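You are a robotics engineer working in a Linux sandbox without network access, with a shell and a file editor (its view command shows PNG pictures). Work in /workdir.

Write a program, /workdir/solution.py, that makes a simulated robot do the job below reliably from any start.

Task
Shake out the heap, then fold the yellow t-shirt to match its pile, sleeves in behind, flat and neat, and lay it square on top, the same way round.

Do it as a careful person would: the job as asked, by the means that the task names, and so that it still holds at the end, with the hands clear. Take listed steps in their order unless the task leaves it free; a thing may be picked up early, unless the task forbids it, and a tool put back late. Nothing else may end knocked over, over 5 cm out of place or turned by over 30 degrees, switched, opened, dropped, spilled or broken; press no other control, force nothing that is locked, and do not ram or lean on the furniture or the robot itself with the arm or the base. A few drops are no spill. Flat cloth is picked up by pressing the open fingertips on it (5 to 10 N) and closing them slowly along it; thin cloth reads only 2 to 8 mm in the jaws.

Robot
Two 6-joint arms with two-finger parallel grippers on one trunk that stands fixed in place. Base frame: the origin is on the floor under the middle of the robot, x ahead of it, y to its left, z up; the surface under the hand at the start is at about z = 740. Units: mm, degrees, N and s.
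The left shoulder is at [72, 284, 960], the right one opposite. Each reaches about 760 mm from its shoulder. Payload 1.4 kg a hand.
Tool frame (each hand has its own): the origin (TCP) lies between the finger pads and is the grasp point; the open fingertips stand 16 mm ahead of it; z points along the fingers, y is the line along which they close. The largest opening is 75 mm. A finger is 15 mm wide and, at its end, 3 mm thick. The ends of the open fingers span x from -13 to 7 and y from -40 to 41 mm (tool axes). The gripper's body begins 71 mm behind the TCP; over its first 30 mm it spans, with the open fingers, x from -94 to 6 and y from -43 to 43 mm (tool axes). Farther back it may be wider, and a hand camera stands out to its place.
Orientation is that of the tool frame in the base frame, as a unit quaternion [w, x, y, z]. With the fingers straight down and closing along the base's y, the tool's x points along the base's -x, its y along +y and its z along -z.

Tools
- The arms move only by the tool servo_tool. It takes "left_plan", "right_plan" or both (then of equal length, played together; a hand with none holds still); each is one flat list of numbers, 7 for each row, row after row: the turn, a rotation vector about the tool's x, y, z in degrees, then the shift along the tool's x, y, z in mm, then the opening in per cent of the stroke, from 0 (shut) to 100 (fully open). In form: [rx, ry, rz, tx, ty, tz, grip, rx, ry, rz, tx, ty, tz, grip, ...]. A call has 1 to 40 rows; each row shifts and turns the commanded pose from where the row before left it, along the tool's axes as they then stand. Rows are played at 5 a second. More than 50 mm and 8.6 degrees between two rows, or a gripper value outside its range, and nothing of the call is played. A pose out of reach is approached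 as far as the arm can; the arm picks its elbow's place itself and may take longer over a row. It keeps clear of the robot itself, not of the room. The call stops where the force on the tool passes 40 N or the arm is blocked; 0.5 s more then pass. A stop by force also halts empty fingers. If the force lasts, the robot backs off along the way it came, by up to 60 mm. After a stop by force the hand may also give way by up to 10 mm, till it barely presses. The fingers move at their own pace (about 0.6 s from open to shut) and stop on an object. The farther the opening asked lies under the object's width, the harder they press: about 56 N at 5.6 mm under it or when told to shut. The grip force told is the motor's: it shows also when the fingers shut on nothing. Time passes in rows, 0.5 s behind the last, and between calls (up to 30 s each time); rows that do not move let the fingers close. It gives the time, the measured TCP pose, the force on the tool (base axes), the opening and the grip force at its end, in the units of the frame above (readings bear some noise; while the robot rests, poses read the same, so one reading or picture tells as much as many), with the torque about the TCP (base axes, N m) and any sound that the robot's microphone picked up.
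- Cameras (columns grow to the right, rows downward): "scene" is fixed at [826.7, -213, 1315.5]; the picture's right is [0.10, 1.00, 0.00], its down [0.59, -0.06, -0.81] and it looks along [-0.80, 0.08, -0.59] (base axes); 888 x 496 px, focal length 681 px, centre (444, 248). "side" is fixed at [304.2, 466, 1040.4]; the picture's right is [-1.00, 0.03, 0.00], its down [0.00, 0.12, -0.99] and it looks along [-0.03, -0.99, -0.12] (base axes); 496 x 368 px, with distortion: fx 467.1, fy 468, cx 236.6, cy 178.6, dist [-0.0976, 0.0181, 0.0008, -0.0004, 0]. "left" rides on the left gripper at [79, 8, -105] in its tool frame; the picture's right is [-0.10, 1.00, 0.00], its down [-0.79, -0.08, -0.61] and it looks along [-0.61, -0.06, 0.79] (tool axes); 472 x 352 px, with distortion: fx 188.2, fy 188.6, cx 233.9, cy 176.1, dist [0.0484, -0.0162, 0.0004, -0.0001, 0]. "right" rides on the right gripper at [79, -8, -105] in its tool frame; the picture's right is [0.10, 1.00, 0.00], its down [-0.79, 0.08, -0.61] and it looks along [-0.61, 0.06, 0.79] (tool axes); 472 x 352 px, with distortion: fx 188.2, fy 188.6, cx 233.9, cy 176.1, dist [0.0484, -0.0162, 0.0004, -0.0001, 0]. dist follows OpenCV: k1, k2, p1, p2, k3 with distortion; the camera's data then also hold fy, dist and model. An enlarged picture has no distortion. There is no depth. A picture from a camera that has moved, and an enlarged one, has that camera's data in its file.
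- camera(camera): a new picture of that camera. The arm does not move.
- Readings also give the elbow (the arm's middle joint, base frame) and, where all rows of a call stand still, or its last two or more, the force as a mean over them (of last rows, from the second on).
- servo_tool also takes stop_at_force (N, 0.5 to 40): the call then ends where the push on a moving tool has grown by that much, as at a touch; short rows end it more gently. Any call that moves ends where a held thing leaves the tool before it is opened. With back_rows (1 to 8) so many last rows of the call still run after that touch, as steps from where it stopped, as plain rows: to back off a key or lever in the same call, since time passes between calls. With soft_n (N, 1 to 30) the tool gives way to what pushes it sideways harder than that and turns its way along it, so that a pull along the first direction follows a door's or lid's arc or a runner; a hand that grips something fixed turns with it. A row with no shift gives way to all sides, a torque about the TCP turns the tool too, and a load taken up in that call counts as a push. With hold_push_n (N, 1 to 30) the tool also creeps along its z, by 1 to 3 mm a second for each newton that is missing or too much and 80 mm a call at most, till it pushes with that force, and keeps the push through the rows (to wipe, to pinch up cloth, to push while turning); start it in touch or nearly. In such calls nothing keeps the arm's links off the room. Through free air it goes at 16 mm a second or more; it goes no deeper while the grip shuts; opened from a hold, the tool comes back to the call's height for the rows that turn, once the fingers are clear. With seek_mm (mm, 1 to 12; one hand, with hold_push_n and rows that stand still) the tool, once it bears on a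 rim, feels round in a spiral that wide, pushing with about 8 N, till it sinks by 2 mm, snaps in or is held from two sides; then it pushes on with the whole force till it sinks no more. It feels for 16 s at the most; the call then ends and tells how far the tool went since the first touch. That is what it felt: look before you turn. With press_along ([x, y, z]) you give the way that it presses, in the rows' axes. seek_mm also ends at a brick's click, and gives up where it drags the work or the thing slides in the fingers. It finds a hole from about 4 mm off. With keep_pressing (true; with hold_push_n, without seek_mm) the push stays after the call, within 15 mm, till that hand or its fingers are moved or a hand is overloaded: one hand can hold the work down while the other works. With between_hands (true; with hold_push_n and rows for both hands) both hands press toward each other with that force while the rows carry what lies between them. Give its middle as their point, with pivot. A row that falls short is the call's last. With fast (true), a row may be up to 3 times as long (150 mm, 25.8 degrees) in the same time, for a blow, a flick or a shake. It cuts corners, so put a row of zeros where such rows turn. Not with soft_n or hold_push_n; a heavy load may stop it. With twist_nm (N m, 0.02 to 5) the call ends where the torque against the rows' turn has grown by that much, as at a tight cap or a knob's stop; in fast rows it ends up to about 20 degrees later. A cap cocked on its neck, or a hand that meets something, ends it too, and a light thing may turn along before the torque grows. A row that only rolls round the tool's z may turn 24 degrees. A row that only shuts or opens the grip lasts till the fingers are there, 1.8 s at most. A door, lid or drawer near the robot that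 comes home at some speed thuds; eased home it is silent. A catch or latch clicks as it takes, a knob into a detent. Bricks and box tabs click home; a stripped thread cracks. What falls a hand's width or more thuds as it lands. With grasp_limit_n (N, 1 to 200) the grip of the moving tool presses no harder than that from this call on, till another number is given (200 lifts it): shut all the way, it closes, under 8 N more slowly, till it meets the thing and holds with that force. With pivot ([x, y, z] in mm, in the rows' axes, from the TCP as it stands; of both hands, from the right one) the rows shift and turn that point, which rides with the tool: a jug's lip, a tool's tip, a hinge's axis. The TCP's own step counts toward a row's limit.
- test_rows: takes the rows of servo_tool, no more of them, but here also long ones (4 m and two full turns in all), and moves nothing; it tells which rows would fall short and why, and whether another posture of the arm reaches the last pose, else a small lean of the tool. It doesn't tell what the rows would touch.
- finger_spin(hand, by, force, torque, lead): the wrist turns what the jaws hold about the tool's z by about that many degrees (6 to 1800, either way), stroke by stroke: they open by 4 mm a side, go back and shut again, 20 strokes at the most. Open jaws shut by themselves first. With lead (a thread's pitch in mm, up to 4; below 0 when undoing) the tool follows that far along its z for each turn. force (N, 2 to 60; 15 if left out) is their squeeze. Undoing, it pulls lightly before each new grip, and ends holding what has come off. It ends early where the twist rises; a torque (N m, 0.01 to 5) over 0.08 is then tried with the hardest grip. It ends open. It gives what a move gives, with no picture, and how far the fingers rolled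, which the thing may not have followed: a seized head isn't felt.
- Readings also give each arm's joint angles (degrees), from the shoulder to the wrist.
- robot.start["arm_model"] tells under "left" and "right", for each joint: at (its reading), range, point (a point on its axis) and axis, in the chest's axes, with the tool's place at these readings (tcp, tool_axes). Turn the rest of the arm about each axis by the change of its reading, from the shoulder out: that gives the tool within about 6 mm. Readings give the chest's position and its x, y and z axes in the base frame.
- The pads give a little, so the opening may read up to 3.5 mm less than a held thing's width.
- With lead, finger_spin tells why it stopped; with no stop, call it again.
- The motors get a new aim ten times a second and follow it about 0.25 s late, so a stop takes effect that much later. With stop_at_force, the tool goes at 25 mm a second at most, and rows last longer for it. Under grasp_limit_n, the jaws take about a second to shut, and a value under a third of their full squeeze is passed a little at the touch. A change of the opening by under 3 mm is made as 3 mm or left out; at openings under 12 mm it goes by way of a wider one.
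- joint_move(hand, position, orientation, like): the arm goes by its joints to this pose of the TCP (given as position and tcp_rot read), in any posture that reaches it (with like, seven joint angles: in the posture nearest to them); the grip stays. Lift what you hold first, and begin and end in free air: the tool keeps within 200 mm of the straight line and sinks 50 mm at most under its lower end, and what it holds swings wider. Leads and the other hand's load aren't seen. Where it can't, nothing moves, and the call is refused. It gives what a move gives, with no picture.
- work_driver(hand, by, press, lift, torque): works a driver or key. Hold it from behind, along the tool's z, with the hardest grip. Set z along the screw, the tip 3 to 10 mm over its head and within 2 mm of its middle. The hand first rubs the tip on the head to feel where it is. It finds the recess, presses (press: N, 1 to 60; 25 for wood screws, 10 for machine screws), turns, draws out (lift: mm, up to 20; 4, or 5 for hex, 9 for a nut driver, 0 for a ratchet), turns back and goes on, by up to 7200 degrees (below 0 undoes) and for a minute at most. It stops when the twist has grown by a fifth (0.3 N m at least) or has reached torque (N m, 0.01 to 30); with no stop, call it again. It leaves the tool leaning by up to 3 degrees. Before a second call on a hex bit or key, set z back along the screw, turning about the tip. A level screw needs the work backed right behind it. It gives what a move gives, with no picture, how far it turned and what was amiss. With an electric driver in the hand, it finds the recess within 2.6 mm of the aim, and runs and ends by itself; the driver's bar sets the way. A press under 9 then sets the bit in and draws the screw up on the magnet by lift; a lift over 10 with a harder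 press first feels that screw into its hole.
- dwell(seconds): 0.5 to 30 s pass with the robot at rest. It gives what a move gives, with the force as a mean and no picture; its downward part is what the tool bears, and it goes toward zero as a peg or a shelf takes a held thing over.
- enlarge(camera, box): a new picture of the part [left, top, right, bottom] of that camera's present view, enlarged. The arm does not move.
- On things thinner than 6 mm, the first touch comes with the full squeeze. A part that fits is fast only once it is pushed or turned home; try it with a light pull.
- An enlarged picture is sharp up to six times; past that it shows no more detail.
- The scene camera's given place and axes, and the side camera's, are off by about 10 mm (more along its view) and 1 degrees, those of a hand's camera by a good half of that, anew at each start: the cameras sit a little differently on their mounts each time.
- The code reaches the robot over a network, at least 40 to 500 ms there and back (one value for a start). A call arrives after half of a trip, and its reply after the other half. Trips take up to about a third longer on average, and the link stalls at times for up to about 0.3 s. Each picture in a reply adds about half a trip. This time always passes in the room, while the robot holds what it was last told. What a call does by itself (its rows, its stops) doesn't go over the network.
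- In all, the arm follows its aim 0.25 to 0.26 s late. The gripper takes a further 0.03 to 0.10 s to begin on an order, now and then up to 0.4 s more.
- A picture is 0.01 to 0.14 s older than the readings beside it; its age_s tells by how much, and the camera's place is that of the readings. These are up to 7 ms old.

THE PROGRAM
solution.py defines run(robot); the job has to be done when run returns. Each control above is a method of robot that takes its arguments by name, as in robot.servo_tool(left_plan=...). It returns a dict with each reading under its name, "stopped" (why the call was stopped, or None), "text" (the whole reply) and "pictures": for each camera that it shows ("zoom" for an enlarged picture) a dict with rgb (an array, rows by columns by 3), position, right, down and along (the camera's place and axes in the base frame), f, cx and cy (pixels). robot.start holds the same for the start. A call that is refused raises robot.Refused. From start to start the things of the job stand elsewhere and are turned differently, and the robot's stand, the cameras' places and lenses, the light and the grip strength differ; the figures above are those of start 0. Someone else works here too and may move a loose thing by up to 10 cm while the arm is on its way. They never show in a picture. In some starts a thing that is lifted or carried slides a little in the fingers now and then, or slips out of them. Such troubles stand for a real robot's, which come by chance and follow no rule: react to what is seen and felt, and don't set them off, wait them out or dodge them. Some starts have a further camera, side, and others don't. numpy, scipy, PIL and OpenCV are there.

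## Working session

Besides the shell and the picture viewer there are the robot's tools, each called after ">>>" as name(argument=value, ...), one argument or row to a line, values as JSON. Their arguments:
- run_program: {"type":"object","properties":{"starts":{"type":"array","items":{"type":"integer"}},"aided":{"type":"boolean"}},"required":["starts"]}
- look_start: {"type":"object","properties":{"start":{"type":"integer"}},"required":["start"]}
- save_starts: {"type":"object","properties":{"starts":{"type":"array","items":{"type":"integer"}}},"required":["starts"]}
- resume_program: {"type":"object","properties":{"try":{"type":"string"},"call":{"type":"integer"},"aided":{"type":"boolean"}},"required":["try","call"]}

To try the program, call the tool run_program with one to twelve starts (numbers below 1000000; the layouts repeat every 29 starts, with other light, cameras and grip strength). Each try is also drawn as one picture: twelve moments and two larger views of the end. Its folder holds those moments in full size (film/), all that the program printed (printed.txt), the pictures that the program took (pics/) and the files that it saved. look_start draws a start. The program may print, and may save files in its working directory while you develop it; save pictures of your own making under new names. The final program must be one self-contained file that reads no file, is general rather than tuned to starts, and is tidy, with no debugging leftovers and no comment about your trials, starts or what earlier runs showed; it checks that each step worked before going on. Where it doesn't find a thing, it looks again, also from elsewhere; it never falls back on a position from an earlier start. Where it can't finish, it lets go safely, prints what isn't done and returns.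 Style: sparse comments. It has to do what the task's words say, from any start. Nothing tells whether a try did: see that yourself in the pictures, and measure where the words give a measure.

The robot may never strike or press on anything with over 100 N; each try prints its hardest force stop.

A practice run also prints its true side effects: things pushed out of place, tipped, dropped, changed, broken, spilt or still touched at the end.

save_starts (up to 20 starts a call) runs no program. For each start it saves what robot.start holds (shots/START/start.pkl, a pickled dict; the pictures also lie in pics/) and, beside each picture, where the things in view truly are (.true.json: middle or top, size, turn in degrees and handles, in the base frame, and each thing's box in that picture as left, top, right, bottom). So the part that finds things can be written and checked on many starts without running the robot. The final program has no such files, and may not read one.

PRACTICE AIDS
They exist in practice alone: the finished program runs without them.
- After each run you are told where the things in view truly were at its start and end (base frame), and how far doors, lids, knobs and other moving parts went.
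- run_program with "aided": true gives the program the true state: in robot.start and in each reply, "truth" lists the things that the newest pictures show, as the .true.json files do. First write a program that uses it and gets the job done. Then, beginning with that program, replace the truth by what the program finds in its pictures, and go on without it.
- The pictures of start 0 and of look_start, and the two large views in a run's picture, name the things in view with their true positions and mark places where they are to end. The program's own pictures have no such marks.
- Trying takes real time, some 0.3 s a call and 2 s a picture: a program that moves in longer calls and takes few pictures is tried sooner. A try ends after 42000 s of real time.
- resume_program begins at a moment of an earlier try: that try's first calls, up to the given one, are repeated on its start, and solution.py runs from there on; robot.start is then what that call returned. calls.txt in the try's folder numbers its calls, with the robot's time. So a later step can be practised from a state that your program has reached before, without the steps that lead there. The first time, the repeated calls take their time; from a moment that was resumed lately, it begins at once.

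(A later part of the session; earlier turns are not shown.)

```bash
cd /workdir/dev && cat p_job.py
```

```text
# ---------------------------------------------------------------- pushing a stack

GYRATION = 77.0


def as_complex(xy):
    return xy[0] + 1j * xy[1]


def as_point(z):
    return np.stack([np.real(z), np.imag(z)], -1)


def pushed(middle, collar, size, side, lever, travel):
    """A stack pushed on one side, lever mm left of its middle: its middle and collar, and the finger's place and way (all complex)."""
    turn = -travel * lever / GYRATION ** 2
    facing = collar * 1j ** side
    middle = middle + travel * np.sinc(turn / 2 / np.pi) * facing * np.exp(1j * (turn / 2 - lever / 370))
    facing = facing * np.exp(1j * turn)
    return middle, collar * np.exp(1j * turn), middle + facing * (1j * lever - 8 - size[1 - side % 2] / 2), facing


def best_push(pile, goal, mm, degrees, margin):
    """The first of at most two pushes that bring the pile nearest to goal, or None if it is near enough."""
    pushes = np.array(list(itertools.product(range(4), range(-54, 55, 9), range(30, 230, 15)))).T

    def miss(middle, collar):
        return (abs(middle - as_complex(goal.middle)) / mm) ** 2 + (np.angle(collar / as_complex(goal.collar), deg=True) / degrees) ** 2

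    def outcomes(*place):
        cost = 0.7 + (pushes[2] / 250) ** 2
        for share in (0, 0.5, 1):
            middle, collar, finger, facing = pushed(*place, pile.size, *pushes[:2], share * pushes[2])
            out = finger - as_complex(BASE["right"])
            askew = abs(np.angle(facing / out, deg=True)) > np.interp(abs(out), [560, 700], [100, 45])
            cost = cost + 1e4 * (askew | (abs(out) > 718) | (share * sample(margin, as_point(middle)) < share * 58))
        return middle, collar, cost

    now = as_complex(pile.middle), as_complex(pile.collar)
    middle, collar, cost = outcomes(*now)
    allowed = np.nonzero(cost < 1e4)[0]
    *later, more = outcomes(middle[allowed, None], collar[allowed, None])
    totals = cost[allowed] + np.minimum(miss(middle, collar)[allowed], (more + miss(*later)).min(1))
    return pushes[:, allowed[totals.argmin()]] if len(allowed) and totals.min() < miss(*now) else None


# ---------------------------------------------------------------- the job

WIDTH, OVER, PLUMP = 170.0, 20.0, 12.0


class Job(Hands):
    home, stacked = None, False

    def spot(self, along, inset):
        return self.along * along + self.into * (self.edge + inset)

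    def learn_bench(self):
        views = self.calibrate()
        self.note("views", "cal", views)
        top, raised = TopView(views), TopView(views, 30)
        surface = pieces(grown(grown(top.surely_table, -4), 4))[0]
        self.front = front_edge(surface)
        self.into, self.along, self.edge = self.front[:2], left_of(self.front[:2]), self.front[2]
        self.margin = -distances(inside(cv2.convexHull(outline(surface).astype(np.float32))[:, 0]))
        found = [m for m in pieces(raised.cloth, 9000) if (raised.yellow & m).sum() > 0.7 * m.sum()]
        if len(found) < 2:
            raise Failed("the heap and the pile were not both found")
        pile = max(found, key=lambda m: Box(m, self.into).fill + (raised.blue & m).sum() * 1e-3)
        heap = next(m for m in found if m is not pile)
        self.middle = GRID[heap].mean(0)
        clutter = ~top.table & (top.quality > 0.2) & (GRID @ self.into > self.edge + 50) & (GRID @ self.along < self.middle @ self.along)
        self.clutter = grown(grown(clutter & ~grown(heap, 45), -6), 6)
        self.home = self.pile = self.find(GRID[pile].mean(0), self.level)

    def find(self, xy, height, collar=None):
        """Measures a folded stack near xy, looking again from elsewhere if it is not well in view."""
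        for aside in (0, 0, 90, -180):
            xy = xy + aside * self.along
            try:
                views = self.inspect(xy)
                self.note("views", "find", views)
                box = measure(views, xy, height, collar)
            except Failed:
                continue
            self.note("box", box)
            if np.linalg.norm(box.middle - xy) < 50 and min(box.size) > 135:
                return box
            xy = box.middle
        raise Failed("the folded shirts are not to be seen")

    def map_shirt(self):
        top = TopView(self.views, 4)
        found = pieces(top.cloth & ~grown(self.clutter, 10) & ~grown(self.pile.mask, 14), 9000)
        if found:
            self.mask = min(found, key=lambda m: np.linalg.norm(GRID[m] - self.middle, axis=1).min())
            self.middle, self.print_up = GRID[self.mask].mean(0), (top.red & self.mask).sum() > 40
            self.cloth = GRID[self.mask & (GRID @ self.into > self.edge + 6)]
        return bool(found)

    def look_at_shirt(self, xy=None):
        self.middle = self.middle if xy is None else xy
        for xy in (self.middle, self.spot(60, 150), self.spot(250, 200)):
            self.views = self.survey(xy)
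            self.note("views", "shirt", self.views)
            if self.map_shirt():
                if self.mask.sum() * CELL ** 2 > 55000:
                    align(self.views, self.mask)
                    self.map_shirt()
                return self.note("checkpoint")
        raise Failed("the shirt is not to be seen")

    def release(self):
        """Puts down what the hands hold and clears them."""
        held = [h for h in BASE if self.grip[h] < 5 and self.holding(h) and self.target(h)[0][2] > TABLE + 170]
        with suppress(Failed):
            if held:
                self.put_down(held)
        self.go(**{h: [(None, None, 60, 2)] for h in BASE})
        for clear in (lambda: self.rise(*BASE), self.clear_left, lambda: self.park("right"), self.clear_left):
            with suppress(Failed):
                clear()

    def put_down(self, hands):
        self.take_line()
        for free in set(BASE) - set(hands):
            self.park(free)
            self.apart = 0
        rows = [self.line(self.spot(along, 140), height, self.into) for along, height in ((260, 380), (60, 60))]
        self.go(speed=40, **{h: self.both(rows)[h] for h in hands})

    def attempt(self, step, *arguments):
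        """Runs a step, and tells whether it went through; after a failure the hands are clear."""
        try:
            step(*arguments)
            return True
        except Failed as failure:
            self.note("FAILED", failure)
            self.release()
            return False

    # -- the pile

    def find_pile(self, xy, collar):
        self.pile = self.find(xy, self.level + 14, collar) if self.stacked else self.find(xy, self.level)

    def draw_pile(self, goal, within):
        for _ in range(3):
            if np.linalg.norm(self.pile.middle - goal) < within:
                return
            self.attempt(self.draw, self.pile.middle, goal)
            self.find_pile(goal, self.pile.collar)

    def push_pile(self, goal, mm, degrees):
        for _ in range(6):
            push = best_push(self.pile, goal, mm, degrees, self.margin)
            if push is None:
                return
            place = as_complex(self.pile.middle), as_complex(self.pile.collar)
            middle, collar, finger, facing = (as_point(z) for z in pushed(*place, self.home.size, *push[:2], np.linspace(0, push[2], 8)))
            self.note("push", push, uv(middle[-1]), 45 - heading(collar[-1]))
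            self.attempt(self.shunt, list(zip(finger, facing)))
            self.find_pile(middle[-1], collar[-3])

    def put_pile_back(self):
        self.find_pile(self.pile.middle, self.pile.collar)
        self.note("checkpoint")
        self.push_pile(self.home, 22, 14)
        if np.linalg.norm(self.pile.middle - self.home.middle) > 45 or abs(self.pile.turn_to(self.home)) > 27:
            raise Failed("the pile is not back in its place")

    def make_room(self):
        """Pushes the pile along the table, as far as it can be fetched from, if it stands where the shirt has to lie."""
        for shift in np.arange(350 - (GRID[self.pile.mask] @ self.along).min(), 35, -10):
            goal = self.pile.middle + shift * self.along
            if np.linalg.norm(goal - BASE["right"][:2]) < 730 and sample(self.margin, goal[None])[0] > 72:
                return self.push_pile(self.pile.moved(goal, 0), 26, 40)

    # -- shaking out

    def first_free(self, inset, width, room):
        """How far along the table a line across it keeps that much room to the other things."""
        for along in range(-140, 100, 10):
            if not sample(self.clutter, np.linspace(self.spot(along - room, inset), self.spot(along - room, inset + width), 40)).any():
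                return along
        raise Failed("there is no room for the shirt")

    def lane(self, along, inset, angle, length):
        """The way of the held edge as the shirt is drawn out: between the pile and the other things, and within reach."""
        limit, across = (GRID[self.pile.mask] @ self.along).min() + 15, toward(heading(self.into) - angle)
        first = max(self.first_free(inset - 150, 380, 55 + 2.5 * angle), min(along, int(limit - length - 25)))
        for along, depth, spare in itertools.product(range(first, 90, 15), np.arange(inset, 120, -20), (65, 25)):
            end, back = self.spot(along, depth), left_of(across)
            run = np.clip(limit - along, length + 25, length + spare)
            steps = (run, length + 50), (run - 12, length - 50), (length * 0.6, length * 0.42), (50, 28), (0, 6), (-10, 60)
            rows = [self.line(end + back * short, height, across) for short, height in steps]
            if all(lean_for("left", *row["left"][:2], self.front) is not None for row in rows[:-1]) and self.possible(**self.both(rows)):
                self.note("lane", uv(end), run, self.apart)
                return rows[:-1], end
        raise Failed("there is no room to lay the shirt out")

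    def shake_and_lay(self, along, inset, angle, step):
        """Lifts what both hands hold, stretches and shakes it, and draws it out over the table, away from the pile."""
        across, length = toward(heading(self.into) - angle), HEM[1]
        self.take_line()
        now, self.apart = {h: self.target(h)[0] for h in BASE}, max(self.apart, 190)
        over = self.spot(230, min(inset + 20, 600 - self.edge))
        shift = np.r_[(over - (now["left"] + now["right"])[:2] / 2) * 0.3, 140]
        path = lambda *points: self.both([self.line(xy, height, across) for xy, height in points])
        self.go(speed=55, **self.both([{h: (now[h] + shift, None, None) for h in BASE}, self.line(over, length + 40, across)]))
        self.stretch(over, length + 40, across, step)
        self.note("hung", *BASE)
        if not self.holding(*BASE):
            raise Failed("the shirt slipped out of the fingers")
        self.go(speed=140, turn=20, **path(*[(over, length + lift) for lift in (120, 25, 120, 25, 50)]))
        length = np.interp(self.apart, [300, 400], [length, length - 70])
        rows, end = self.lane(along, inset, angle, length)
        self.go(speed=25, **self.both(rows[:1]))
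        self.go(speed=42, **self.both(rows[1:]))
        self.note("laid", *BASE)
        self.middle = end + left_of(across) * length / 2
        return across

    def take_ends(self, way, depth=23):
        left, right = extreme(self.cloth, -way, depth), extreme(self.cloth, way, depth)
        self.pinch(left=Grip(left, toward(radial("left", left) + 90), 0, 25), right=Grip(right, way, 0, 45, -40))

    def change_hands(self):
        """Swings the right hand's end of the laid shirt round the left hand's; then each hand takes what the other held."""
        pivot = self.spot(-30, 50)
        radius = min(self.apart - 25, (GRID[self.pile.mask] @ self.along).min() - 25)
        arc = [at(pivot + radius * toward(heading(self.along) - angle), height) for angle, height in ((72, 60), (50, 110), (28, 90), (12, 40), (4, 8))]
        path = [(p, (10, 0, self.target("right")[1][2]), None) for p in arc]
        self.go(speed=30, left=[(at(pivot, 8), None, None)], right=path[:1])
        self.let_go(left=-0.5 * self.into)
        self.clear_left()
        self.go(speed=35, right=path[1:])
        self.let_go(right=-0.5 * self.into)
        self.look_at_shirt(self.spot(140, 150))
        self.take_ends(-self.along, 34)

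    def open_heap(self, way, turn):
        """Shakes the shirt out by its two ends along way; with turn, once more with the ends in the other hands."""
        self.take_ends(way)
        lane = -70, np.clip(530 - self.edge, 125, 180), 3, 50
        self.shake_and_lay(*lane)
        if turn:
            self.change_hands()
            self.shake_and_lay(*lane)
        self.let_go(left=np.zeros(2), right=-0.4 * self.along)
        self.clear_left()

    def print_faces(self, way):
        red = np.vstack([v.on_plane(np.argwhere((classes(v)[..., 2] > 0.5) & v.clear)[:, ::-1], 25) for v in self.views]) - self.middle
        red = red[np.linalg.norm(red, axis=1) < 120]
        return len(red) > 15 and np.median(red @ way) > 0

    def lay_by_end(self, down):
        """Takes the two corners at the end that down points to and lays the shirt again."""
        far = left_of(down) * np.sign(left_of(down) @ (self.into - 0.7 * self.along))
        end = self.cloth[self.cloth @ down > (self.cloth @ down).max() - 130]
        near = from_rim(self.mask, from_rim(self.mask, extreme(end, down - far, 60), -far, 35), down, 18)
        self.pinch(left=Grip(near, down), right=Grip(extreme(end, down + far, 26), down + far, 11, 60, -20 * np.sign(down @ self.along)))
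        across = self.shake_and_lay(-95, 190, 14, 20)
        self.let_go(left=-0.8 * unit(left_of(across) + 0.6 * across), right=-0.8 * left_of(across))
        self.clear_left()

    def lay_again(self, shape, tries):
        """Lifts the shirt by the hem if that shows, else by the end that hung lowest, or by two far ends if it lies bunched."""
        levels, crosswise = self.cloth @ self.along, fit_shirt(self.mask, heading(self.into))
        pointed = np.ptp(self.cloth[levels > levels.max() - 90] @ self.into) < 190
        try:
            if shape.flat and self.print_up == (shape.down @ self.along < 0):
                self.open_heap(shape.across * np.sign(shape.across @ self.into), True)
            elif crosswise.flat:
                self.lay_by_end(crosswise.down * np.sign(crosswise.down @ -self.into))
            elif shape.share > 0.38 and shape.misfit(POINTS[:, 1] > 230) < 9:
                self.lay_by_end(shape.down)
            elif shape.share > 0.38 and not pointed and tries % 4 < 3:
                self.lay_by_end(self.along)
            else:
                self.open_heap(unit(self.into - (1, 0.5, 2)[tries % 3] * self.along), shape.share < 0.3 and not self.print_faces(-self.along))
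        except OutOfReach:
            way = self.spot(150, 100) - self.middle
            self.slide(self.middle, self.middle + unit(way) * np.clip(np.linalg.norm(way), 50, 150), heading(way) + 90, 0)

    def flatten(self):
        """Lays the shirt out until it lies flat on its face, with its neck toward the pile."""
        for tries in range(12):
            self.look_at_shirt()
            shape = fit_shirt(self.mask, heading(self.along))
            sleeves = min(self.half_width(shape, sign, 60, 170) for sign in (1, -1))
            self.note("fit", shape.misfit(PART != "sleeve"), sleeves, shape.misfit(POINTS[:, 1] > 230), shape.share, self.print_up, uv(shape.neck), uv(shape.down * 100))
            if shape.flat and sleeves > 165 and not self.print_up and shape.down @ self.along < 0:
                return shape
            self.attempt(self.lay_again, shape, tries)
        raise Failed("the shirt could not be laid out flat")

    # -- folding

    def half_width(self, shape, sign, top, bottom):
        """How far the cloth reaches out on one side, between two levels below the neck."""
        across, down = (shape.local(GRID[self.mask]) * [sign, 1]).T
        return np.percentile([across[abs(down - level) < 5].max(initial=0) for level in range(top, bottom, 10)], 70)

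    def fold_edge(self, shape, sign, xy, normal, line, arch, rise):
        """Takes the edge at xy and turns it over a line that far from the shirt's middle."""
        self.note("edge", uv(xy), shape.local(xy), line)
        self.pinch(right=Grip(xy, normal, 11, 35))
        across, down = shape.local(self.position("right")[:2] - self.shift["right"]) * [sign, 1]
        self.note("held at", across, down)
        self.turn_over(sign * shape.across, shape.place((sign * (2 * line - across), down - rise)) + self.shift["right"], arch)

    def drag(self, shape, way, turn, lead):
        """Slides the shirt by a point ahead of its middle and so far to one side that it also turns; gives its new place."""
        self.note("drag", uv(way), turn)
        before, length = self.middle, np.linalg.norm(way)
        per_mm = np.degrees(length / (135 ** 2 + lead ** 2))
        lever = np.clip(turn / per_mm, -90, 90) * abs(unit(way) @ shape.across)
        start = before + unit(way) * lead - left_of(unit(way)) * lever
        spin = rot(UP, lever * per_mm)[:2, :2]
        self.attempt(self.slide, start, before + way + spin @ (start - before), heading(shape.down), lever * per_mm)
        self.look_at_shirt(before + way)
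        return Shape(self.middle + spin @ (shape.neck - before), spin @ shape.down)

    def bring_to_front(self, shape, side):
        """Draws the shirt to the table's front edge, where both hands reach it; side is the one that still lies open."""
        limit = (GRID[self.pile.mask] @ self.along).min()
        least = self.first_free(20, 200, 30) + HEM[1] / 2
        goal = self.spot(np.clip(limit - 225, least, max(least + 45, 115)), 108)
        for _ in range(2):
            way = goal - shape.place((0, HEM[1] / 2))
            if np.linalg.norm(way) > 30:
                shape = refit(self.drag(shape, way, wrap(heading(-self.along) - heading(shape.down)), 70), self.mask, [side])
        return shape

    def fold_side(self, shape, sign, line, first):
        """Turns one side in: first the corner of the hem, then the sleeve, which takes the rest along."""
        corners = 0
        for _ in range(6):
            outward, local = sign * shape.across, shape.local(GRID[self.mask]) * [sign, 1]
            sleeve, skirt = (local[:, 0] > 135) & (local[:, 1] < 215), (local[:, 0] > 112) & (local[:, 1] > 320)
            overhang = self.edge + 14 - (GRID[self.mask][sleeve | skirt] @ self.into).min(initial=1e4)
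            self.note("side", sign, sleeve.sum(), skirt.sum(), overhang, [self.half_width(shape, sign, a, a + 60) for a in (50, 140, 230, 320)], uv(shape.neck), uv(shape.down * 100))
            if overhang > 0:
                shape = refit(self.drag(shape, (overhang + 18) * self.into, 0, 80), self.mask, [sign, -sign] if first else [sign])
                continue
            if skirt.sum() >= 40 and corners < 3:
                corner = extreme(GRID[self.mask][local[:, 1] > 280], outward + 0.8 * shape.down, 28)
                self.attempt(self.fold_edge, shape, sign, corner, unit(outward + 0.25 * shape.down), 84 - 7 * corners, 1.0, 18)
                corners += 1
            elif sleeve.sum() >= 60:
                normal = unit(outward - 0.17 * shape.down)
                self.attempt(self.fold_edge, shape, sign, extreme(GRID[self.mask][sleeve], normal, 28), normal, line, 0.8, 8)
            else:
                return shape
            self.look_at_shirt()
            shape = refit(shape, self.mask, [-sign]) if first else shape
        raise Failed("a side of the shirt would not stay folded")

    def fold_in_half(self, strip, neck):
        """Takes the strip by its shoulders and turns the collar end over onto the hem end."""
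        down, far = -strip.collar, strip.across * np.sign(strip.across @ self.into)
        levels = self.cloth @ down
        top, hem = np.percentile(levels, [0.2, 99])
        shoulders, skirt = (np.percentile(self.cloth[abs(levels - level) < 20] @ far, [2, 98]) for level in (top + 60, hem - 60))
        self.pinch(**{h: Grip(from_rim(self.mask, down * (top + 60) + far * side, -down, 14), -down, 11, 30, 30) for h, side in zip(BASE, shoulders + [18, -18])})
        pull = down * np.clip((self.spot(-5, 100) @ down - hem), -100, 0)
        held = {h: self.position(h)[:2] - self.shift[h] for h in BASE}
        aside = dict(zip(BASE, (skirt - shoulders).mean() + np.array([-7, 1])))
        goals = {h: xy + self.shift[h] + pull + down * (top + hem + OVER - 2 * xy @ down) + far * aside[h] for h, xy in held.items()}
        self.note("half", hem - top, shoulders, skirt, uv(pull), *[(round(xy @ down - top), round(xy @ far)) for xy in held.values()])
        self.turn_over_with_both(down, pull, goals)

    def fold_sides(self, shape):
        far = np.sign(shape.across @ self.into)
        shape = self.bring_to_front(self.fold_side(shape, -far, WIDTH / 2, True), far)
        shape = self.fold_side(shape, far, np.clip(WIDTH - self.half_width(shape, -far, 60, 200), 76, 94), False)
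        self.note("box", Box(self.mask, -shape.down))
        return shape

    def matches(self, box):
        return box.fill > 0.86 and np.abs(box.size - self.home.size - PLUMP).max() < 30

    def fold(self):
        """Folds the shirt, and begins anew while it does not match the pile."""
        for rounds_left in (2, 1, 0):
            shape = self.flatten()
            with suppress(Failed):
                shape = self.fold_sides(shape)
                if rounds_left and abs(Box(self.mask, shape.down).size - self.home.size - PLUMP)[0] > 30:
                    continue
                pack = self.halve(shape)
                if not rounds_left or self.matches(pack) and len(pack.red) > 40:
                    return pack
        raise Failed("the shirt could not be folded")

    def halve(self, shape):
        for _ in range(3):
            strip = Box(self.mask, -shape.down)
            self.attempt(self.fold_in_half, strip, refit(shape, self.mask, []).neck)
            self.look_at_shirt(strip.middle - 90 * strip.collar)
            if Box(self.mask, strip.collar).size[1] < HEM[1] - 60:
                return self.find(self.middle, 22, -strip.collar)
        raise Failed("the shirt could not be folded in half")

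    # -- stacking

    def draw_onto(self, pack, pile):
        """Takes the folded shirt by the ends of its fold and draws it up over the pile's collar edge, low so that it stays shut."""
        self.mask, self.cloth = pack.mask, GRID[pack.mask]
        pack = pack.moved(pack.place(0, max(0, 192 - pack.size[1]) / 2), 0)
        near = pack.across * np.sign(pack.across @ -self.into)
        out = {"left": near, "right": -near}
        self.pinch(**{h: Grip(extreme(self.cloth, out[h] - pack.collar, 30) - 4 * out[h], 0.15 * out[h] - pack.collar, 10, 20) for h in BASE})
        local = {h: np.array([pack.across, pack.collar]) @ (self.position(h)[:2] - self.shift[h] + 5 * out[h] - pack.middle) for h in BASE}
        self.note("held at", local["left"], local["right"])
        rows, travel = [], np.linalg.norm(pile.middle - pack.middle)
        for short, height in ((travel - 12, 10), (215, 50), (160, 66), (110, 80), (60, 90), (25, 66), (5, 32), (-4, 14)):
            box = pack.between(pile, min(1.0, (travel - short) / (travel - 100)))
            box.middle = box.middle + (short - (box.middle - pile.middle) @ pile.collar) * pile.collar
            rows.append(self.pair({h: at(box.place(*local[h]) + self.shift[h], self.level + height) for h in BASE}, pack.turn_to(box)))
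        self.go(speed=24, **self.both(rows))
        self.stacked = True
        self.note("laid", *BASE)
        self.note("snap")
        self.let_go(**{h: unit(0.4 * out[h] - pile.collar) for h in BASE})
        self.clear_left()

    def stack(self, pack):
        """Both hands are needed to move the folded shirt, so the pile is brought to where both reach."""
        before = self.pile
        self.find_pile(before.middle, before.collar)
        if np.linalg.norm(self.pile.middle - before.middle) > 30:
            self.home = self.home.moved(self.home.middle + self.pile.middle - before.middle, before.turn_to(self.pile))
        beside = pack.middle - 240 * pack.collar
        beside += self.into * max(0, self.edge + 100 - beside @ self.into)
        self.draw_pile(self.spot(beside @ self.along + 45, 105), 45)
        self.push_pile(pack.moved(beside + 100 * (self.along + self.into), 0), 130, 12)
        self.draw_pile(beside, 28)
        self.note("checkpoint")
        for _ in range(3):
            pack = self.find(pack.middle, 22, pack.collar)
            if max(pack.size) < 250 and np.linalg.norm(pack.middle - self.pile.middle) > 150:
                self.attempt(self.draw_onto, pack, self.pile)
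            if self.stacked:
                return
        raise Failed("the folded shirt could not be laid on its pile")
```

```bash
cd /workdir/dev && cat p_see.py; cat e63.py mk.py rp.py ed.py
```

```text
# ---------------------------------------------------------------- seeing

CELL = 2.0
ORIGIN = np.array([-40.0, -880.0])
GRID = ORIGIN + CELL * np.stack(np.meshgrid(np.arange(540), np.arange(560), indexing="ij"), -1)


def chroma(rgb):
    logs = np.log(cv2.GaussianBlur(rgb.astype(np.float32), (0, 0), 0.8) + 4)
    return logs[..., :2] - logs[..., 1:]


def table_colour(views, clear):
    tints = np.vstack([chroma(v.rgb)[clear][::7] for v in views])
    colour = np.median(tints[tints[:, 0] < np.percentile(tints[:, 0], 20)], axis=0)
    for _ in range(4):
        colour = tints[np.linalg.norm(tints - colour, axis=1) < 0.06].mean(0)
    return colour


def classes(view):
    """Per pixel, from 0 to 1: yellow cloth, bare table, red print, blue print."""
    a, b = np.moveaxis(chroma(view.rgb) - view.colour, -1, 0)
    soft = lambda x: np.clip(0.5 + x / 0.08, 0, 1)
    yellow = soft(np.minimum.reduce([a - 0.19, b - 0.05, 0.32 + 0.6 * b - a]))
    table = soft(np.minimum(0.15 - a, b + 0.12))
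    return np.dstack([yellow, table, soft(a - 0.62 - 0.7 * np.maximum(b, 0)), soft(np.minimum(-0.27 - b, 0.45 - a))]).astype(np.float32)


def disc(mm):
    size = 2 * int(mm / CELL) + 1
    return cv2.getStructuringElement(cv2.MORPH_ELLIPSE, (size, size))


def grown(mask, mm):
    return (cv2.dilate if mm > 0 else cv2.erode)(mask.astype(np.uint8), disc(abs(mm))) > 0


def pieces(mask, least=1500.0):
    labels, count = ndimage.label(mask)
    areas = np.bincount(labels.ravel())[1:] * CELL ** 2
    return [labels == k + 1 for k in np.argsort(-areas) if areas[k] >= least]


def sample(field, points):
    cells = np.moveaxis((np.asarray(points, float) - ORIGIN) / CELL, -1, 0)
    return ndimage.map_coordinates(field.astype(np.float32), cells.reshape(2, -1), order=1, mode="nearest").reshape(cells.shape[1:])


def outline(mask):
    contours, _ = cv2.findContours(mask.astype(np.uint8), cv2.RETR_EXTERNAL, cv2.CHAIN_APPROX_NONE)
    return ORIGIN + CELL * max(contours, key=len)[:, 0, ::-1]


def inside(polygon):
    cells = ((np.asarray(polygon) - ORIGIN) / CELL)[:, ::-1]
    return cv2.fillPoly(np.zeros(GRID.shape[:2], np.uint8), [np.round(cells * 8).astype(np.int32)], 1, shift=3) > 0


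class TopView:
    """The views drawn onto a level plane. Cloth is what no good view sees as bare table."""

    def __init__(self, views, height=3.0):
        plane = np.dstack([GRID, np.full(GRID.shape[:2], TABLE + height)]).astype(np.float32)
        layers, steep = [], []
        for v in views:
            u, w = np.moveaxis(v.project(plane).astype(np.float32), -1, 0)
            layers.append(cv2.remap(np.dstack([classes(v), v.rgb]), u, w, cv2.INTER_LINEAR))
            ray = plane - v.p
            span = np.linalg.norm(ray, axis=-1)
            steep.append(cv2.remap(v.clear.astype(np.uint8), u, w, cv2.INTER_NEAREST) * (ray[..., 2] / span) ** 2 * 400 / span)
        layers, steep = np.array(layers), np.array(steep, np.float32)
        weight = (steep / (steep.max(0) + 1e-6)) ** 8
        blend = np.einsum("vij,vijc->ijc", weight, layers) / (weight.sum(0)[..., None] + 1e-6)
        self.quality = steep.max(0)
        self.rgb = blend[..., 4:]
        good = steep > 0.3 * self.quality
        self.table = np.max(layers[..., 1] * good, axis=0) > 0.5
        self.surely_table = np.sum((layers[..., 1] > 0.5) * good, axis=0) > 0.8 * good.sum(0)
        self.yellow, self.red, self.blue = (blend[..., k] > 0.5 for k in (0, 2, 3))
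        body = grown(grown((self.yellow | self.blue | self.red) & ~self.table, -3), 3)
        self.cloth = ndimage.binary_fill_holes(grown(grown(body, 6), -6)) & ~self.table


def patch(view, xy, reach, height):
    """The square of a level plane around xy as a view shows it (1 for cloth, -1 for table, else 0), and its points."""
    points = ORIGIN + CELL * (np.stack(np.mgrid[-reach:reach + 1, -reach:reach + 1], -1) + np.round((xy - ORIGIN) / CELL))
    u, w = np.moveaxis(view.project(np.dstack([points, np.full(points.shape[:2], TABLE + height)])).astype(np.float32), -1, 0)
    kinds = classes(view)
    lit = view.rgb.max(2) > 0.25 * np.percentile(view.rgb, 90)
    return cv2.remap((kinds[..., 0] - kinds[..., 1]) * lit, u, w, cv2.INTER_LINEAR), points


def best_shift(score, cost):
    search = len(score) // 2
    shifts = CELL * np.stack(np.mgrid[-search:search + 1, -search:search + 1], -1)
    best = np.unravel_index(np.argmax(score - (shifts ** 2).sum(-1) * cost), score.shape)
    return shifts[best], score[best]


def misplacement(view, mask, xy, height=3.0):
    """How far the cloth near xy, as a close view shows it, lies from where it was mapped, and how well the two then agree."""
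    seen, points = patch(view, xy, 39, height)
    seen = seen[11:-11, 11:-11]
    shift, score = best_shift(cv2.matchTemplate(2 * sample(mask, points) - 1, seen, cv2.TM_CCORR) / (np.abs(seen).sum() + 50), 1e-4)
    return -shift, score


def align(views, mask):
    """Shifts a row of views so that each shows the edges of the flat cloth where its neighbour does."""
    layers, shifts = [], [np.zeros(2)]
    for v in views:
        seen, points = patch(v, GRID[mask].mean(0), 150, 3)
        layers.append(seen * (np.linalg.norm(points - v.p[:2], axis=-1) < v.p[2] - TABLE))
    near = sample(grown(mask, 24), points)
    for first, second in zip(layers, layers[1:]):
        weight = near * abs(second) * grown(grown(abs(first) > 0.5, 8), -28)
        score = -cv2.matchTemplate(first, second[10:-10, 10:-10], cv2.TM_SQDIFF, mask=weight[10:-10, 10:-10])
        shifts.append(shifts[-1] + best_shift(score, 0.4)[0])
    for v, shift in zip(views, shifts - np.mean(shifts, axis=0)):
        v.p = v.p + np.r_[shift, 0]


def to_rim(mask, xy, way):
    steps = np.arange(0, 100, 1.0)
    return steps[np.r_[sample(mask, xy + np.outer(steps[:-1], way)) < 0.5, True].argmax()]


def from_rim(mask, xy, way, depth):
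    return xy + way * (to_rim(mask, xy, way) - depth)


def extreme(points, direction, depth=23.0):
    """The middle of the cloth that lies farthest along a direction."""
    reach = points @ unit(direction)
    tip = points[reach.argmax()]
    return points[(reach > reach.max() - depth) & (np.linalg.norm(points - tip, axis=1) < 100)].mean(0)


def distances(mask):
    """Signed distance to the mask's edge, positive outside."""
    inner, outer = (cv2.distanceTransform(m.astype(np.uint8), cv2.DIST_L2, 5) for m in (mask, ~mask))
    return CELL * np.where(mask, 0.5 - inner, outer - 0.5)


# Half the outline of a flat t-shirt: across from its middle, and down from beside the neck.
HALF = np.array([(0, 15), (30, 12), (48, 0), (125, 38), (230, 100), (176, 168), (145, 152), (145, 390), (0, 390)], float)
EDGES = ("neck", "neck", "shoulder", "sleeve", "sleeve", "sleeve", "side", "hem")
HEM = HALF[7]
TRACE = [(name, sign, p * [sign, 1]) for sign in (1, -1) for name, a, b in zip(EDGES, HALF, HALF[1:])
         for p in np.linspace(a, b, int(np.linalg.norm(b - a) / 12) + 1, endpoint=False)]
PART, SIDE, POINTS = (np.array(column) for column in zip(*TRACE))


class Shape:
    """A flat t-shirt's place on the table."""

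    def __init__(self, neck, down):
        self.neck, self.down, self.across = np.asarray(neck, float), unit(down), left_of(unit(down))

    def place(self, points):
        return self.neck + np.asarray(points, float) @ [self.across, self.down]

    def local(self, points):
        return (points - self.neck) @ np.transpose([self.across, self.down])

    def misfit(self, points):
        return np.minimum(np.abs(self.off[points]), 20).sum() / max(1, points.sum())

    def area(self):
        return inside(self.place(np.vstack([HALF, HALF[::-1] * [-1, 1]])))


def fit_shirt(mask, axis):
    """The flat t-shirt, lying roughly along that heading, whose outline follows the mask best."""
    field, middle = distances(mask), np.array([0.0, 190.0])
    weight = np.where(PART == "sleeve", 0.5, 1.0)
    centres = GRID[mask].mean(0) + np.mgrid[-72:73:12, -72:73:12].reshape(2, -1).T

    def cost(centres, angle, limit):
        shape = Shape((0, 0), toward(angle))
        off = np.abs(sample(field, centres[:, None] + shape.place(POINTS - middle)))
        return np.minimum(off, limit) @ weight / weight.sum()

    angles = axis + np.r_[-36:37:6, 144:217:6]
    coarse = np.array([cost(centres, angle, 30) for angle in angles])
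    starts = np.argsort(coarse.min(1))[:6]
    best = min((minimize(lambda x: cost(x[None, :2], x[2], 20)[0], x, method="Nelder-Mead",
                         options=dict(initial_simplex=x + np.vstack([np.zeros(3), np.diag([6, 6, 3])]), xatol=0.3, fatol=0.02))
                for x in (np.r_[centres[coarse[k].argmin()], angles[k]] for k in starts)), key=lambda r: r.fun)
    shape = Shape(best.x[:2] - toward(best.x[2]) * middle[1], toward(best.x[2]))
    shape.off, shape.share = sample(field, shape.place(POINTS)), mask.sum() / shape.area().sum()
    shape.flat = shape.misfit(PART != "sleeve") < 7 and shape.share > 0.88
    return shape


def refit(shape, mask, sides):
    """The shape followed by its neck, its hem and the sides that still lie open."""
    field, points = distances(mask), POINTS[(abs(POINTS[:, 0]) < 66) | np.isin(SIDE, sides)]
    weight = np.where(points[:, 1] < 20, 4, 1)
    moved = lambda x: Shape(shape.neck + x[:2], toward(heading(shape.down) + x[2]))
    best = minimize(lambda x: np.minimum(np.abs(sample(field, moved(x).place(points))), 20) @ weight / weight.sum(), np.zeros(3), method="Nelder-Mead",
                    options=dict(initial_simplex=np.vstack([np.zeros(3), np.diag([8, 8, 3])]), xatol=0.3, fatol=0.02))
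    return moved(best.x)


def front_edge(surface):
    """The table's edge that faces the robot, as a unit normal into the table and its distance."""
    rim = outline(surface)
    best = 0
    for angle in np.arange(-80, 80, 0.5):
        into = toward(angle)
        facing = rim[(sample(surface, rim + 25 * into) > 0.5) & (sample(surface, rim - 25 * into) < 0.5)]
        counts = np.convolve(np.histogram(facing @ into, np.arange(150, 600, 2))[0], np.ones(4), "same")
        if counts.max() > best:
            best, points = counts.max(), facing[np.abs(facing @ into - 150 - 2 * counts.argmax()) < 6]
    normal = np.linalg.svd(points - points.mean(0), full_matrices=False)[2][1]
    normal *= np.sign(normal @ points[0])
    return np.r_[normal, np.mean(points @ normal)]


class Box:
    """A folded shirt's outline: its middle, the way its collar points, its width and its length."""

    def __init__(self, mask, collar):
        rim = outline(mask)
        angle = cv2.minAreaRect(rim.astype(np.float32))[2]
        self.collar = toward(heading(collar) + wrap(angle - heading(collar), 90))
        self.across = left_of(self.collar)
        low, high = np.percentile(rim @ np.transpose([self.across, self.collar]), [6, 94], axis=0)
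        self.middle = (low + high) / 2 @ [self.across, self.collar]
        self.size = high - low
        self.fill = mask.sum() * CELL ** 2 / np.prod(self.size)

    def place(self, across, along):
        return self.middle + across * self.across + along * self.collar

    def moved(self, middle, turn):
        box = copy.copy(self)
        box.middle, box.collar = middle, toward(heading(self.collar) + turn)
        box.across = left_of(box.collar)
        return box

    def turn_to(self, other):
        return wrap(heading(other.collar) - heading(self.collar))

    def between(self, other, k):
        return self.moved(self.middle + k * (other.middle - self.middle), k * self.turn_to(other))


def nearest(masks, xy):
    if not masks:
        raise Failed("no yellow cloth is to be seen")
    return min(masks, key=lambda m: np.linalg.norm(GRID[m].mean(0) - xy))


def measure(views, near, height, collar=None):
    """The outline of a flat stack of cloth: what covers both the table and the plane of its top."""
    low, top = TopView(views, 0.2 * height), TopView(views, 0.8 * height)
    mask = nearest(pieces(grown(grown(low.cloth & top.cloth, -8), 8), 12000), near)
    red, blue = (GRID[layer & mask] for layer in (top.red, top.blue))
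    if collar is None:
        if min(len(red), len(blue)) < 20:
            raise Failed("the print on the pile is not to be seen")
        collar = left_of(np.linalg.svd(blue - blue.mean(0), full_matrices=False)[2][0])
        collar *= np.sign(collar @ (red.mean(0) - blue.mean(0)))
    box = Box(mask, collar)
    box.mask, box.red = mask, red
    return box


def run(robot):
    g, _ = begin(robot)
    for step in (lambda: (g.learn_bench(), g.make_room(), g.stack(g.fold())), g.put_pile_back):
        try:
            step()
        except Failed as failure:
            say("GAVE UP", failure)
            g.release()
    g.release()
    say("END", g.robot.t, "home", uv(g.home.middle), "pile", uv(g.pile.middle), g.home.turn_to(g.pile), g.home.size, g.pile.size)
import sys,base64
# mk.py experiment.py [checkpoint.pkl]
parts=[open('/workdir/dev/'+f).read() for f in ('p_geo.py','p_rig.py','p_see.py','p_hands.py','p_job.py','dv.py')]
res='RESUME = None\n' if len(sys.argv)<3 or sys.argv[2]=='-' else 'RESUME = "%s"\n'%base64.b64encode(open(sys.argv[2],'rb').read()).decode()
extra=''.join(a+'\n' for a in sys.argv[3:])
open('/workdir/solution.py','w').write(''.join(parts)+'\n'+res+extra+open('/workdir/dev/'+sys.argv[1]).read())
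compile(open('/workdir/solution.py').read(),'s','exec')
from ld import *
import zlib,re
class Stub:
    Refused=KeyError
def job(f):
    c=pickle.loads(zlib.decompress(open('/workdir/runs/'+f+'.pkl','rb').read()))
    r=Stub(); r.start=c['last']; g=Job(r)
    for k,v in c['rig'].items():
        if isinstance(v,tuple) and isinstance(v[0],str):
            o=object.__new__(globals()[v[0][1:]]); o.__dict__.update(v[1]); v=o
        setattr(g,k,v)
    for h in g.cal: g.cal[h].__dict__.update(c['cal'][h])
    return g
def where(poses):
    a,b=[skeleton(h,*poses[h]) for h in BASE]; d=cdist(a,b)-RADII-RADII[:,None]; i,j=np.unravel_index(d.argmin(),d.shape)
    n=lambda k:'link%d.%d'%(k%4,k//4) if k<24 else 'S%d'%(k-24)
    return '%.0f %s %s'%(d.min(),n(i),n(j))
def sub(f,a,b):
    s=open(f).read()
    assert s.count(a)==1,(f,a,s.count(a))
    open(f,'w').write(s.replace(a,b))
def cut(f,a,b,new):
    s=open(f).read(); i=s.index(a); j=s.index(b,i) if b else len(s)
    open(f,'w').write(s[:i]+new+s[j:])
G,R,S,H,J='p_geo.py','p_rig.py','p_see.py','p_hands.py','p_job.py'
```

```bash
cd /workdir/dev && cat dv.py e67.py all.sh; ls; nproc
```

```text
# ================================================================ dev only
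import pickle, time, base64, zlib, os
np.set_printoptions(precision=0, suppress=True, linewidth=200)
LATER = 0
LOG = open("log.txt", "w", buffering=1)
T0 = time.time()


def say(*a):
    print(*a, file=LOG)


def tab(u, v, z):
    return np.array([(u + v) / 2 ** .5, (u - v) / 2 ** .5, z])


def uv(p):
    p = np.array(p, float)
    return np.r_[(p[0] + p[1]) / 2 ** .5, (p[0] - p[1]) / 2 ** .5, p[2:]]


STAND = {s: (0, 0) for s in range(29)}
for ss, d in [((6, 16, 26, 27), (0, 50)), ((1, 8, 28), (50, 0)), ((2, 10), (-50, 50)), ((5,), (-50, 100)), ((19, 21), (-100, 50))]:
    for s in ss:
        STAND[s] = d


class Proxy:
    def __init__(self, robot, count=0):
        self.r, self.n, self.start, self.Refused = robot, count, robot.start, robot.Refused
        self.t = robot.start["time"]
        self.truth = {}
        self.piles = None
        self.both = []
        self.take(robot.start)

    def take(self, r):
        piles = [t for t in r.get("truth", []) if "folded" in t["name"]]
        if piles:
            self.piles = max(piles, key=lambda t: t["centre"][2])
            self.both = piles
        for t in r.get("truth", []):
            self.truth[t["name"]] = t

    @property
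    def shirt(self):
        return self.truth.get("yellow t-shirt")

    def __getattr__(self, name):
        f = getattr(self.r, name)

        def call(**kw):
            t0 = time.time()
            r = f(**kw)
            self.n += 1
            self.take(r)
            if "time" in r:
                self.t = r["time"]
            for l in r.get("text", "").split("\n"):
                if "out of reach" in l or "leant" in l:
                    say("   !! call", self.n, l[:170])
            if r.get("stopped"):
                say("   !! call", self.n, name, "stopped:", r["stopped"])
            return r
        return call


def show(g, tag, *hands):
    for h in hands or ["right"]:
        say("%-8s #%d t=%.1f %s" % (tag, g.robot.n, g.robot.t, h[0]), "uv", uv(g.position(h)), "err", uv(g.reading(h)[0] - g.command[h][0]),
            "F", uv(g.force(h)), "open", g.opening(h), "st", g.target(h)[1])


def show_truth(g, tag):
    t = g.robot.shirt
    if t:
        say("==", tag, "#%d" % g.robot.n, "t=%.0f" % g.robot.t, "top", t.get("top_z"), "open", t.get("lies_open"))


def dump(g, tag, views, **more):
    pickle.dump(dict(views=[v.__dict__ for v in views], truth=g.robot.truth, pile=g.robot.piles, cal={h: c.__dict__ for h, c in g.cal.items()}, **more),
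                open("v%03d_%s.pkl" % (g.robot.n, tag), "wb"))


def packed(v):
    return ("@" + type(v).__name__, v.__dict__) if isinstance(v, (Box, Shape)) else v


def unpacked(v):
    if isinstance(v, tuple) and v and isinstance(v[0], str) and v[0].startswith("@"):
        o = object.__new__(globals()[v[0][1:]])
        o.__dict__.update(v[1])
        return o
    return v


def checkpoint(g, **more):
    state = {k: packed(v) for k, v in g.__dict__.items() if k not in ("robot", "last", "cal", "views")}
    data = dict(n=g.robot.n, start=g.robot.number, rig=state, cal={h: c.__dict__ for h, c in g.cal.items()}, truth=g.robot.truth, piles=g.robot.piles,
                last={k: v for k, v in g.last.items() if k not in ("pictures", "arm_model")}, more={k: packed(v) for k, v in more.items()})
    data = pickle.dumps(data)
    if not FAKE:
        open("c%03d.pkl" % g.robot.n, "wb").write(zlib.compress(data))


def begin(robot):
    if RESUME is None:
        p = Proxy(robot)
        p.number = which(robot)
        return Job(p), {}
    c = pickle.loads(zlib.decompress(base64.b64decode(RESUME)))
    p = Proxy(robot, c["n"])
    p.number = c["start"]
    p.truth = {**c["truth"], **p.truth}
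    p.piles = p.piles or c["piles"]
    p.start = c["last"]
    g = Job(p)
    g.__dict__.update({k: unpacked(v) for k, v in c["rig"].items()})
    for h in g.cal:
        g.cal[h].__dict__.update(c["cal"][h])
    return g, {k: unpacked(v) for k, v in c["more"].items()}


def which(robot):
    table = {0: [270.4, -22.9, 985.1, 264.1, -293.0, 982.9], 1: [272.0, -12.9, 985.1, 293.8, -356.4, 983.1], 2: [269.3, -33.0, 985.1, 318.3, -431.6, 983.5], 3: [302.5, 302.1, 981.9, 263.9, -291.6, 982.4], 4: [271.3, -16.7, 985.3, 262.5, -293.9, 982.7], 5: [305.7, 297.9, 982.8, 280.9, -393.2, 983.1], 6: [269.6, -38.9, 985.6, 261.9, -296.2, 983.0], 7: [272.3, -7.2, 985.1, 242.2, -308.6, 1024.0], 8: [271.4, 11.7, 984.9, 280.1, -277.0, 1032.7], 9: [271.4, 1.0, 985.1, 264.3, -290.9, 982.4], 10: [270.7, -20.7, 985.3, 301.9, -360.0, 983.1], 11: [302.8, 299.7, 982.5, 289.8, -335.6, 983.4], 12: [270.1, -32.7, 985.9, 332.1, -344.9, 984.2], 13: [305.6, 301.1, 982.8, 261.7, -361.6, 982.5], 14: [271.6, -1.0, 984.9, 238.6, -362.8, 982.5], 15: [269.9, -14.0, 984.9, 268.6, -288.4, 1009.7], 16: [271.8, -19.9, 985.8, 253.1, -300.3, 1007.7], 17: [271.5, -20.0, 985.6, 266.0, -383.9, 982.8], 18: [272.0, -2.7, 985.1, 249.2, -304.0, 982.5], 19: [274.4, -46.9, 985.1, 323.9, -392.4, 983.3], 20: [271.8, -31.2, 985.5, 328.2, -380.2, 983.2], 21: [305.8, 297.9, 983.9, 331.4, -370.6, 983.3], 22: [271.6, -0.5, 984.9, 245.4, -373.8, 982.6], 23: [269.1, -39.0, 985.7, 280.1, -357.4, 982.8], 24: [272.4, -19.5, 985.5, 270.3, -323.3, 982.4], 25: [305.5, 300.0, 982.4, 279.1, -435.8, 982.9], 26: [270.7, -21.7, 986.0, 247.5, -304.4, 982.6], 27: [270.0, -33.1, 985.9, 244.1, -372.9, 1005.3], 28: [273.0, -19.0, 985.2, 301.4, -407.8, 983.2]}
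    key = np.array(robot.start["left_position"] + robot.start["right_position"])
    return min(table, key=lambda s: np.linalg.norm(key - table[s]))


FAKE = os.getcwd().startswith("/tmp/fake")


def T(u, v):
    return tab(u, v, 0)[:2]


def H(du, dv):
    return heading(T(du, dv))


def note(g, tag, *what):
    if tag == "views":
        if not FAKE:
            dump(g, what[0], what[1])
        t = g.robot.shirt or {}
        say("==", what[0], "#%d t=%.0f real %.0f" % (g.robot.n, g.robot.t, time.time() - T0), "top", t.get("top_z"), "open", t.get("lies_open"),
            *[(*uv(t["centre"][:2]).round().astype(int).tolist(), round((-45 - t["yaw"]) % 360)) for t in g.robot.both if what[0] == "find"])
    elif tag == "snap":
        if not FAKE:
            g.robot.camera(camera="scene")
    elif tag == "checkpoint":
        checkpoint(g)
    elif tag == "box":
        b = what[0]
        say("    box", uv(b.middle), "theta %.0f" % ((45 - heading(b.collar)) % 360), b.size, "fill %.2f" % b.fill)
    elif what and all(isinstance(w, str) and w in BASE for w in what):
        show(g, tag, *what)
    else:
        say("   ", tag, *[np.round(w, 2) if isinstance(w, (float, np.floating)) else np.array(w) if isinstance(w, list) else w for w in what])


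Hands.note = note


import traceback
_plan=Rig.plan
def plan(g,paths,speed,turn):
    try: return _plan(g,paths,speed,turn)
    except Stopped:
        say('CLOSE',[f.name for f in traceback.extract_stack()[-5:-1]],'gap now',gap(g.command))
        for h in BASE: say('   now',h,uv(g.target(h)[0]),g.target(h)[1])
        for h in paths:
            for pt in paths[h]: say('    ',h,None if pt[0] is None else uv(pt[0]),pt[1])
        raise
Rig.plan=plan


def run(robot):
    g, _ = begin(robot)
    g.park("left"); g.go(right=[(np.array([150.0,-620,1050]),(0,0,0),100)])
    rng = np.random.default_rng(1); out = []
    global reachable
    reachable = lambda hand, p, R, front=None: slack(hand, p, R) >= 3
    for k in range(260):
        st = (rng.uniform(10, 75), rng.uniform(-30, 30), rng.uniform(-40, 40))
        v, z = rng.uniform(330, 540), rng.uniform(745, 830)
        try:
            fine, plans = g.rows(g.plan({"left": [(tab(260, v, 900), st, 0), (tab(200, v, z), st, 0)]}, 140, 25))
            old = dict(g.command); g.command["left"] = fine[-1]["left"][0]
            more = g.plan({"left": [(tab(-140, v, z), st, 0)]}, 11, 25)
            g.command = old
            fine, plans = g.rows(fine + more)
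            out.append((fine[:40], g.robot.test_rows(**plans)["text"]))
        except (Failed, robot.Refused) as e:
            g.command = old
    pickle.dump(out, open("beam.pkl", "wb"))
#!/bin/bash
cd /workdir/dev; for s in ${@:-$(seq 0 28)}; do echo $s; done | xargs -P2 -I{} sh -c 'python3 fake.py {} 2>&1 | tail -2 | cut -c1-230'
M10.pkl
M13.pkl
M19.pkl
M21.pkl
M27.pkl
M28.pkl
MM10.pkl
MM13.pkl
MM19.pkl
MM21.pkl
MM27.pkl
MM28.pkl
X10.pkl
X19.pkl
X21.pkl
ab.py
all.sh
ba.py
ba2.py
dv.py
e1.py
e10.py
e11.py
e12.py
e14.py
e15.py
e16.py
e17.py
e2.py
e21.py
e22.py
e23.py
e24.py
e25.py
e26.py
e28.py
e29.py
e3.py
e31.py
e32.py
e33.py
e34.py
e35.py
e37.py
e38.py
e39.py
e4.py
e40.py
e41.py
e42.py
e43.py
e45.py
e46.py
e47.py
e48.py
e5.py
e50.py
e51.py
e52.py
e60.py
e61.py
e62.py
e63.py
e64.py
e65.py
e66.py
e67.py
ed.py
fake.py
fakeviews.json
kin.py
last.py
lays.py
ld.py
lib0.py
mcache.pkl
mk.py
mo.py
newcal.pkl
old
p_geo.py
p_hands.py
p_job.py
p_rig.py
p_see.py
pics.py
piles.pkl
probe.pkl
pst.py
rp.py
sc.py
sh.py
shear.py
sn.py
st.py
stage.py
t.py
t_ap.py
t_b19.py
t_bench.py
t_c53.py
t_c54.py
t_c55.py
t_c56.py
t_cal.py
t_cal2.py
t_cl.py
t_col.py
t_fit.py
t_gap.py
t_gap2.py
t_guard.py
t_half.py
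t_lay.py
t_lv.py
t_meas.py
t_newcal.py
t_pile.py
t_red.py
t_reg.py
t_reg2.py
t_seg.py
t_tri.py
t_tri2.py
t_tri3.py
t_tri4.py
t_view.py
tp.py
two.py
vis.py
2
```

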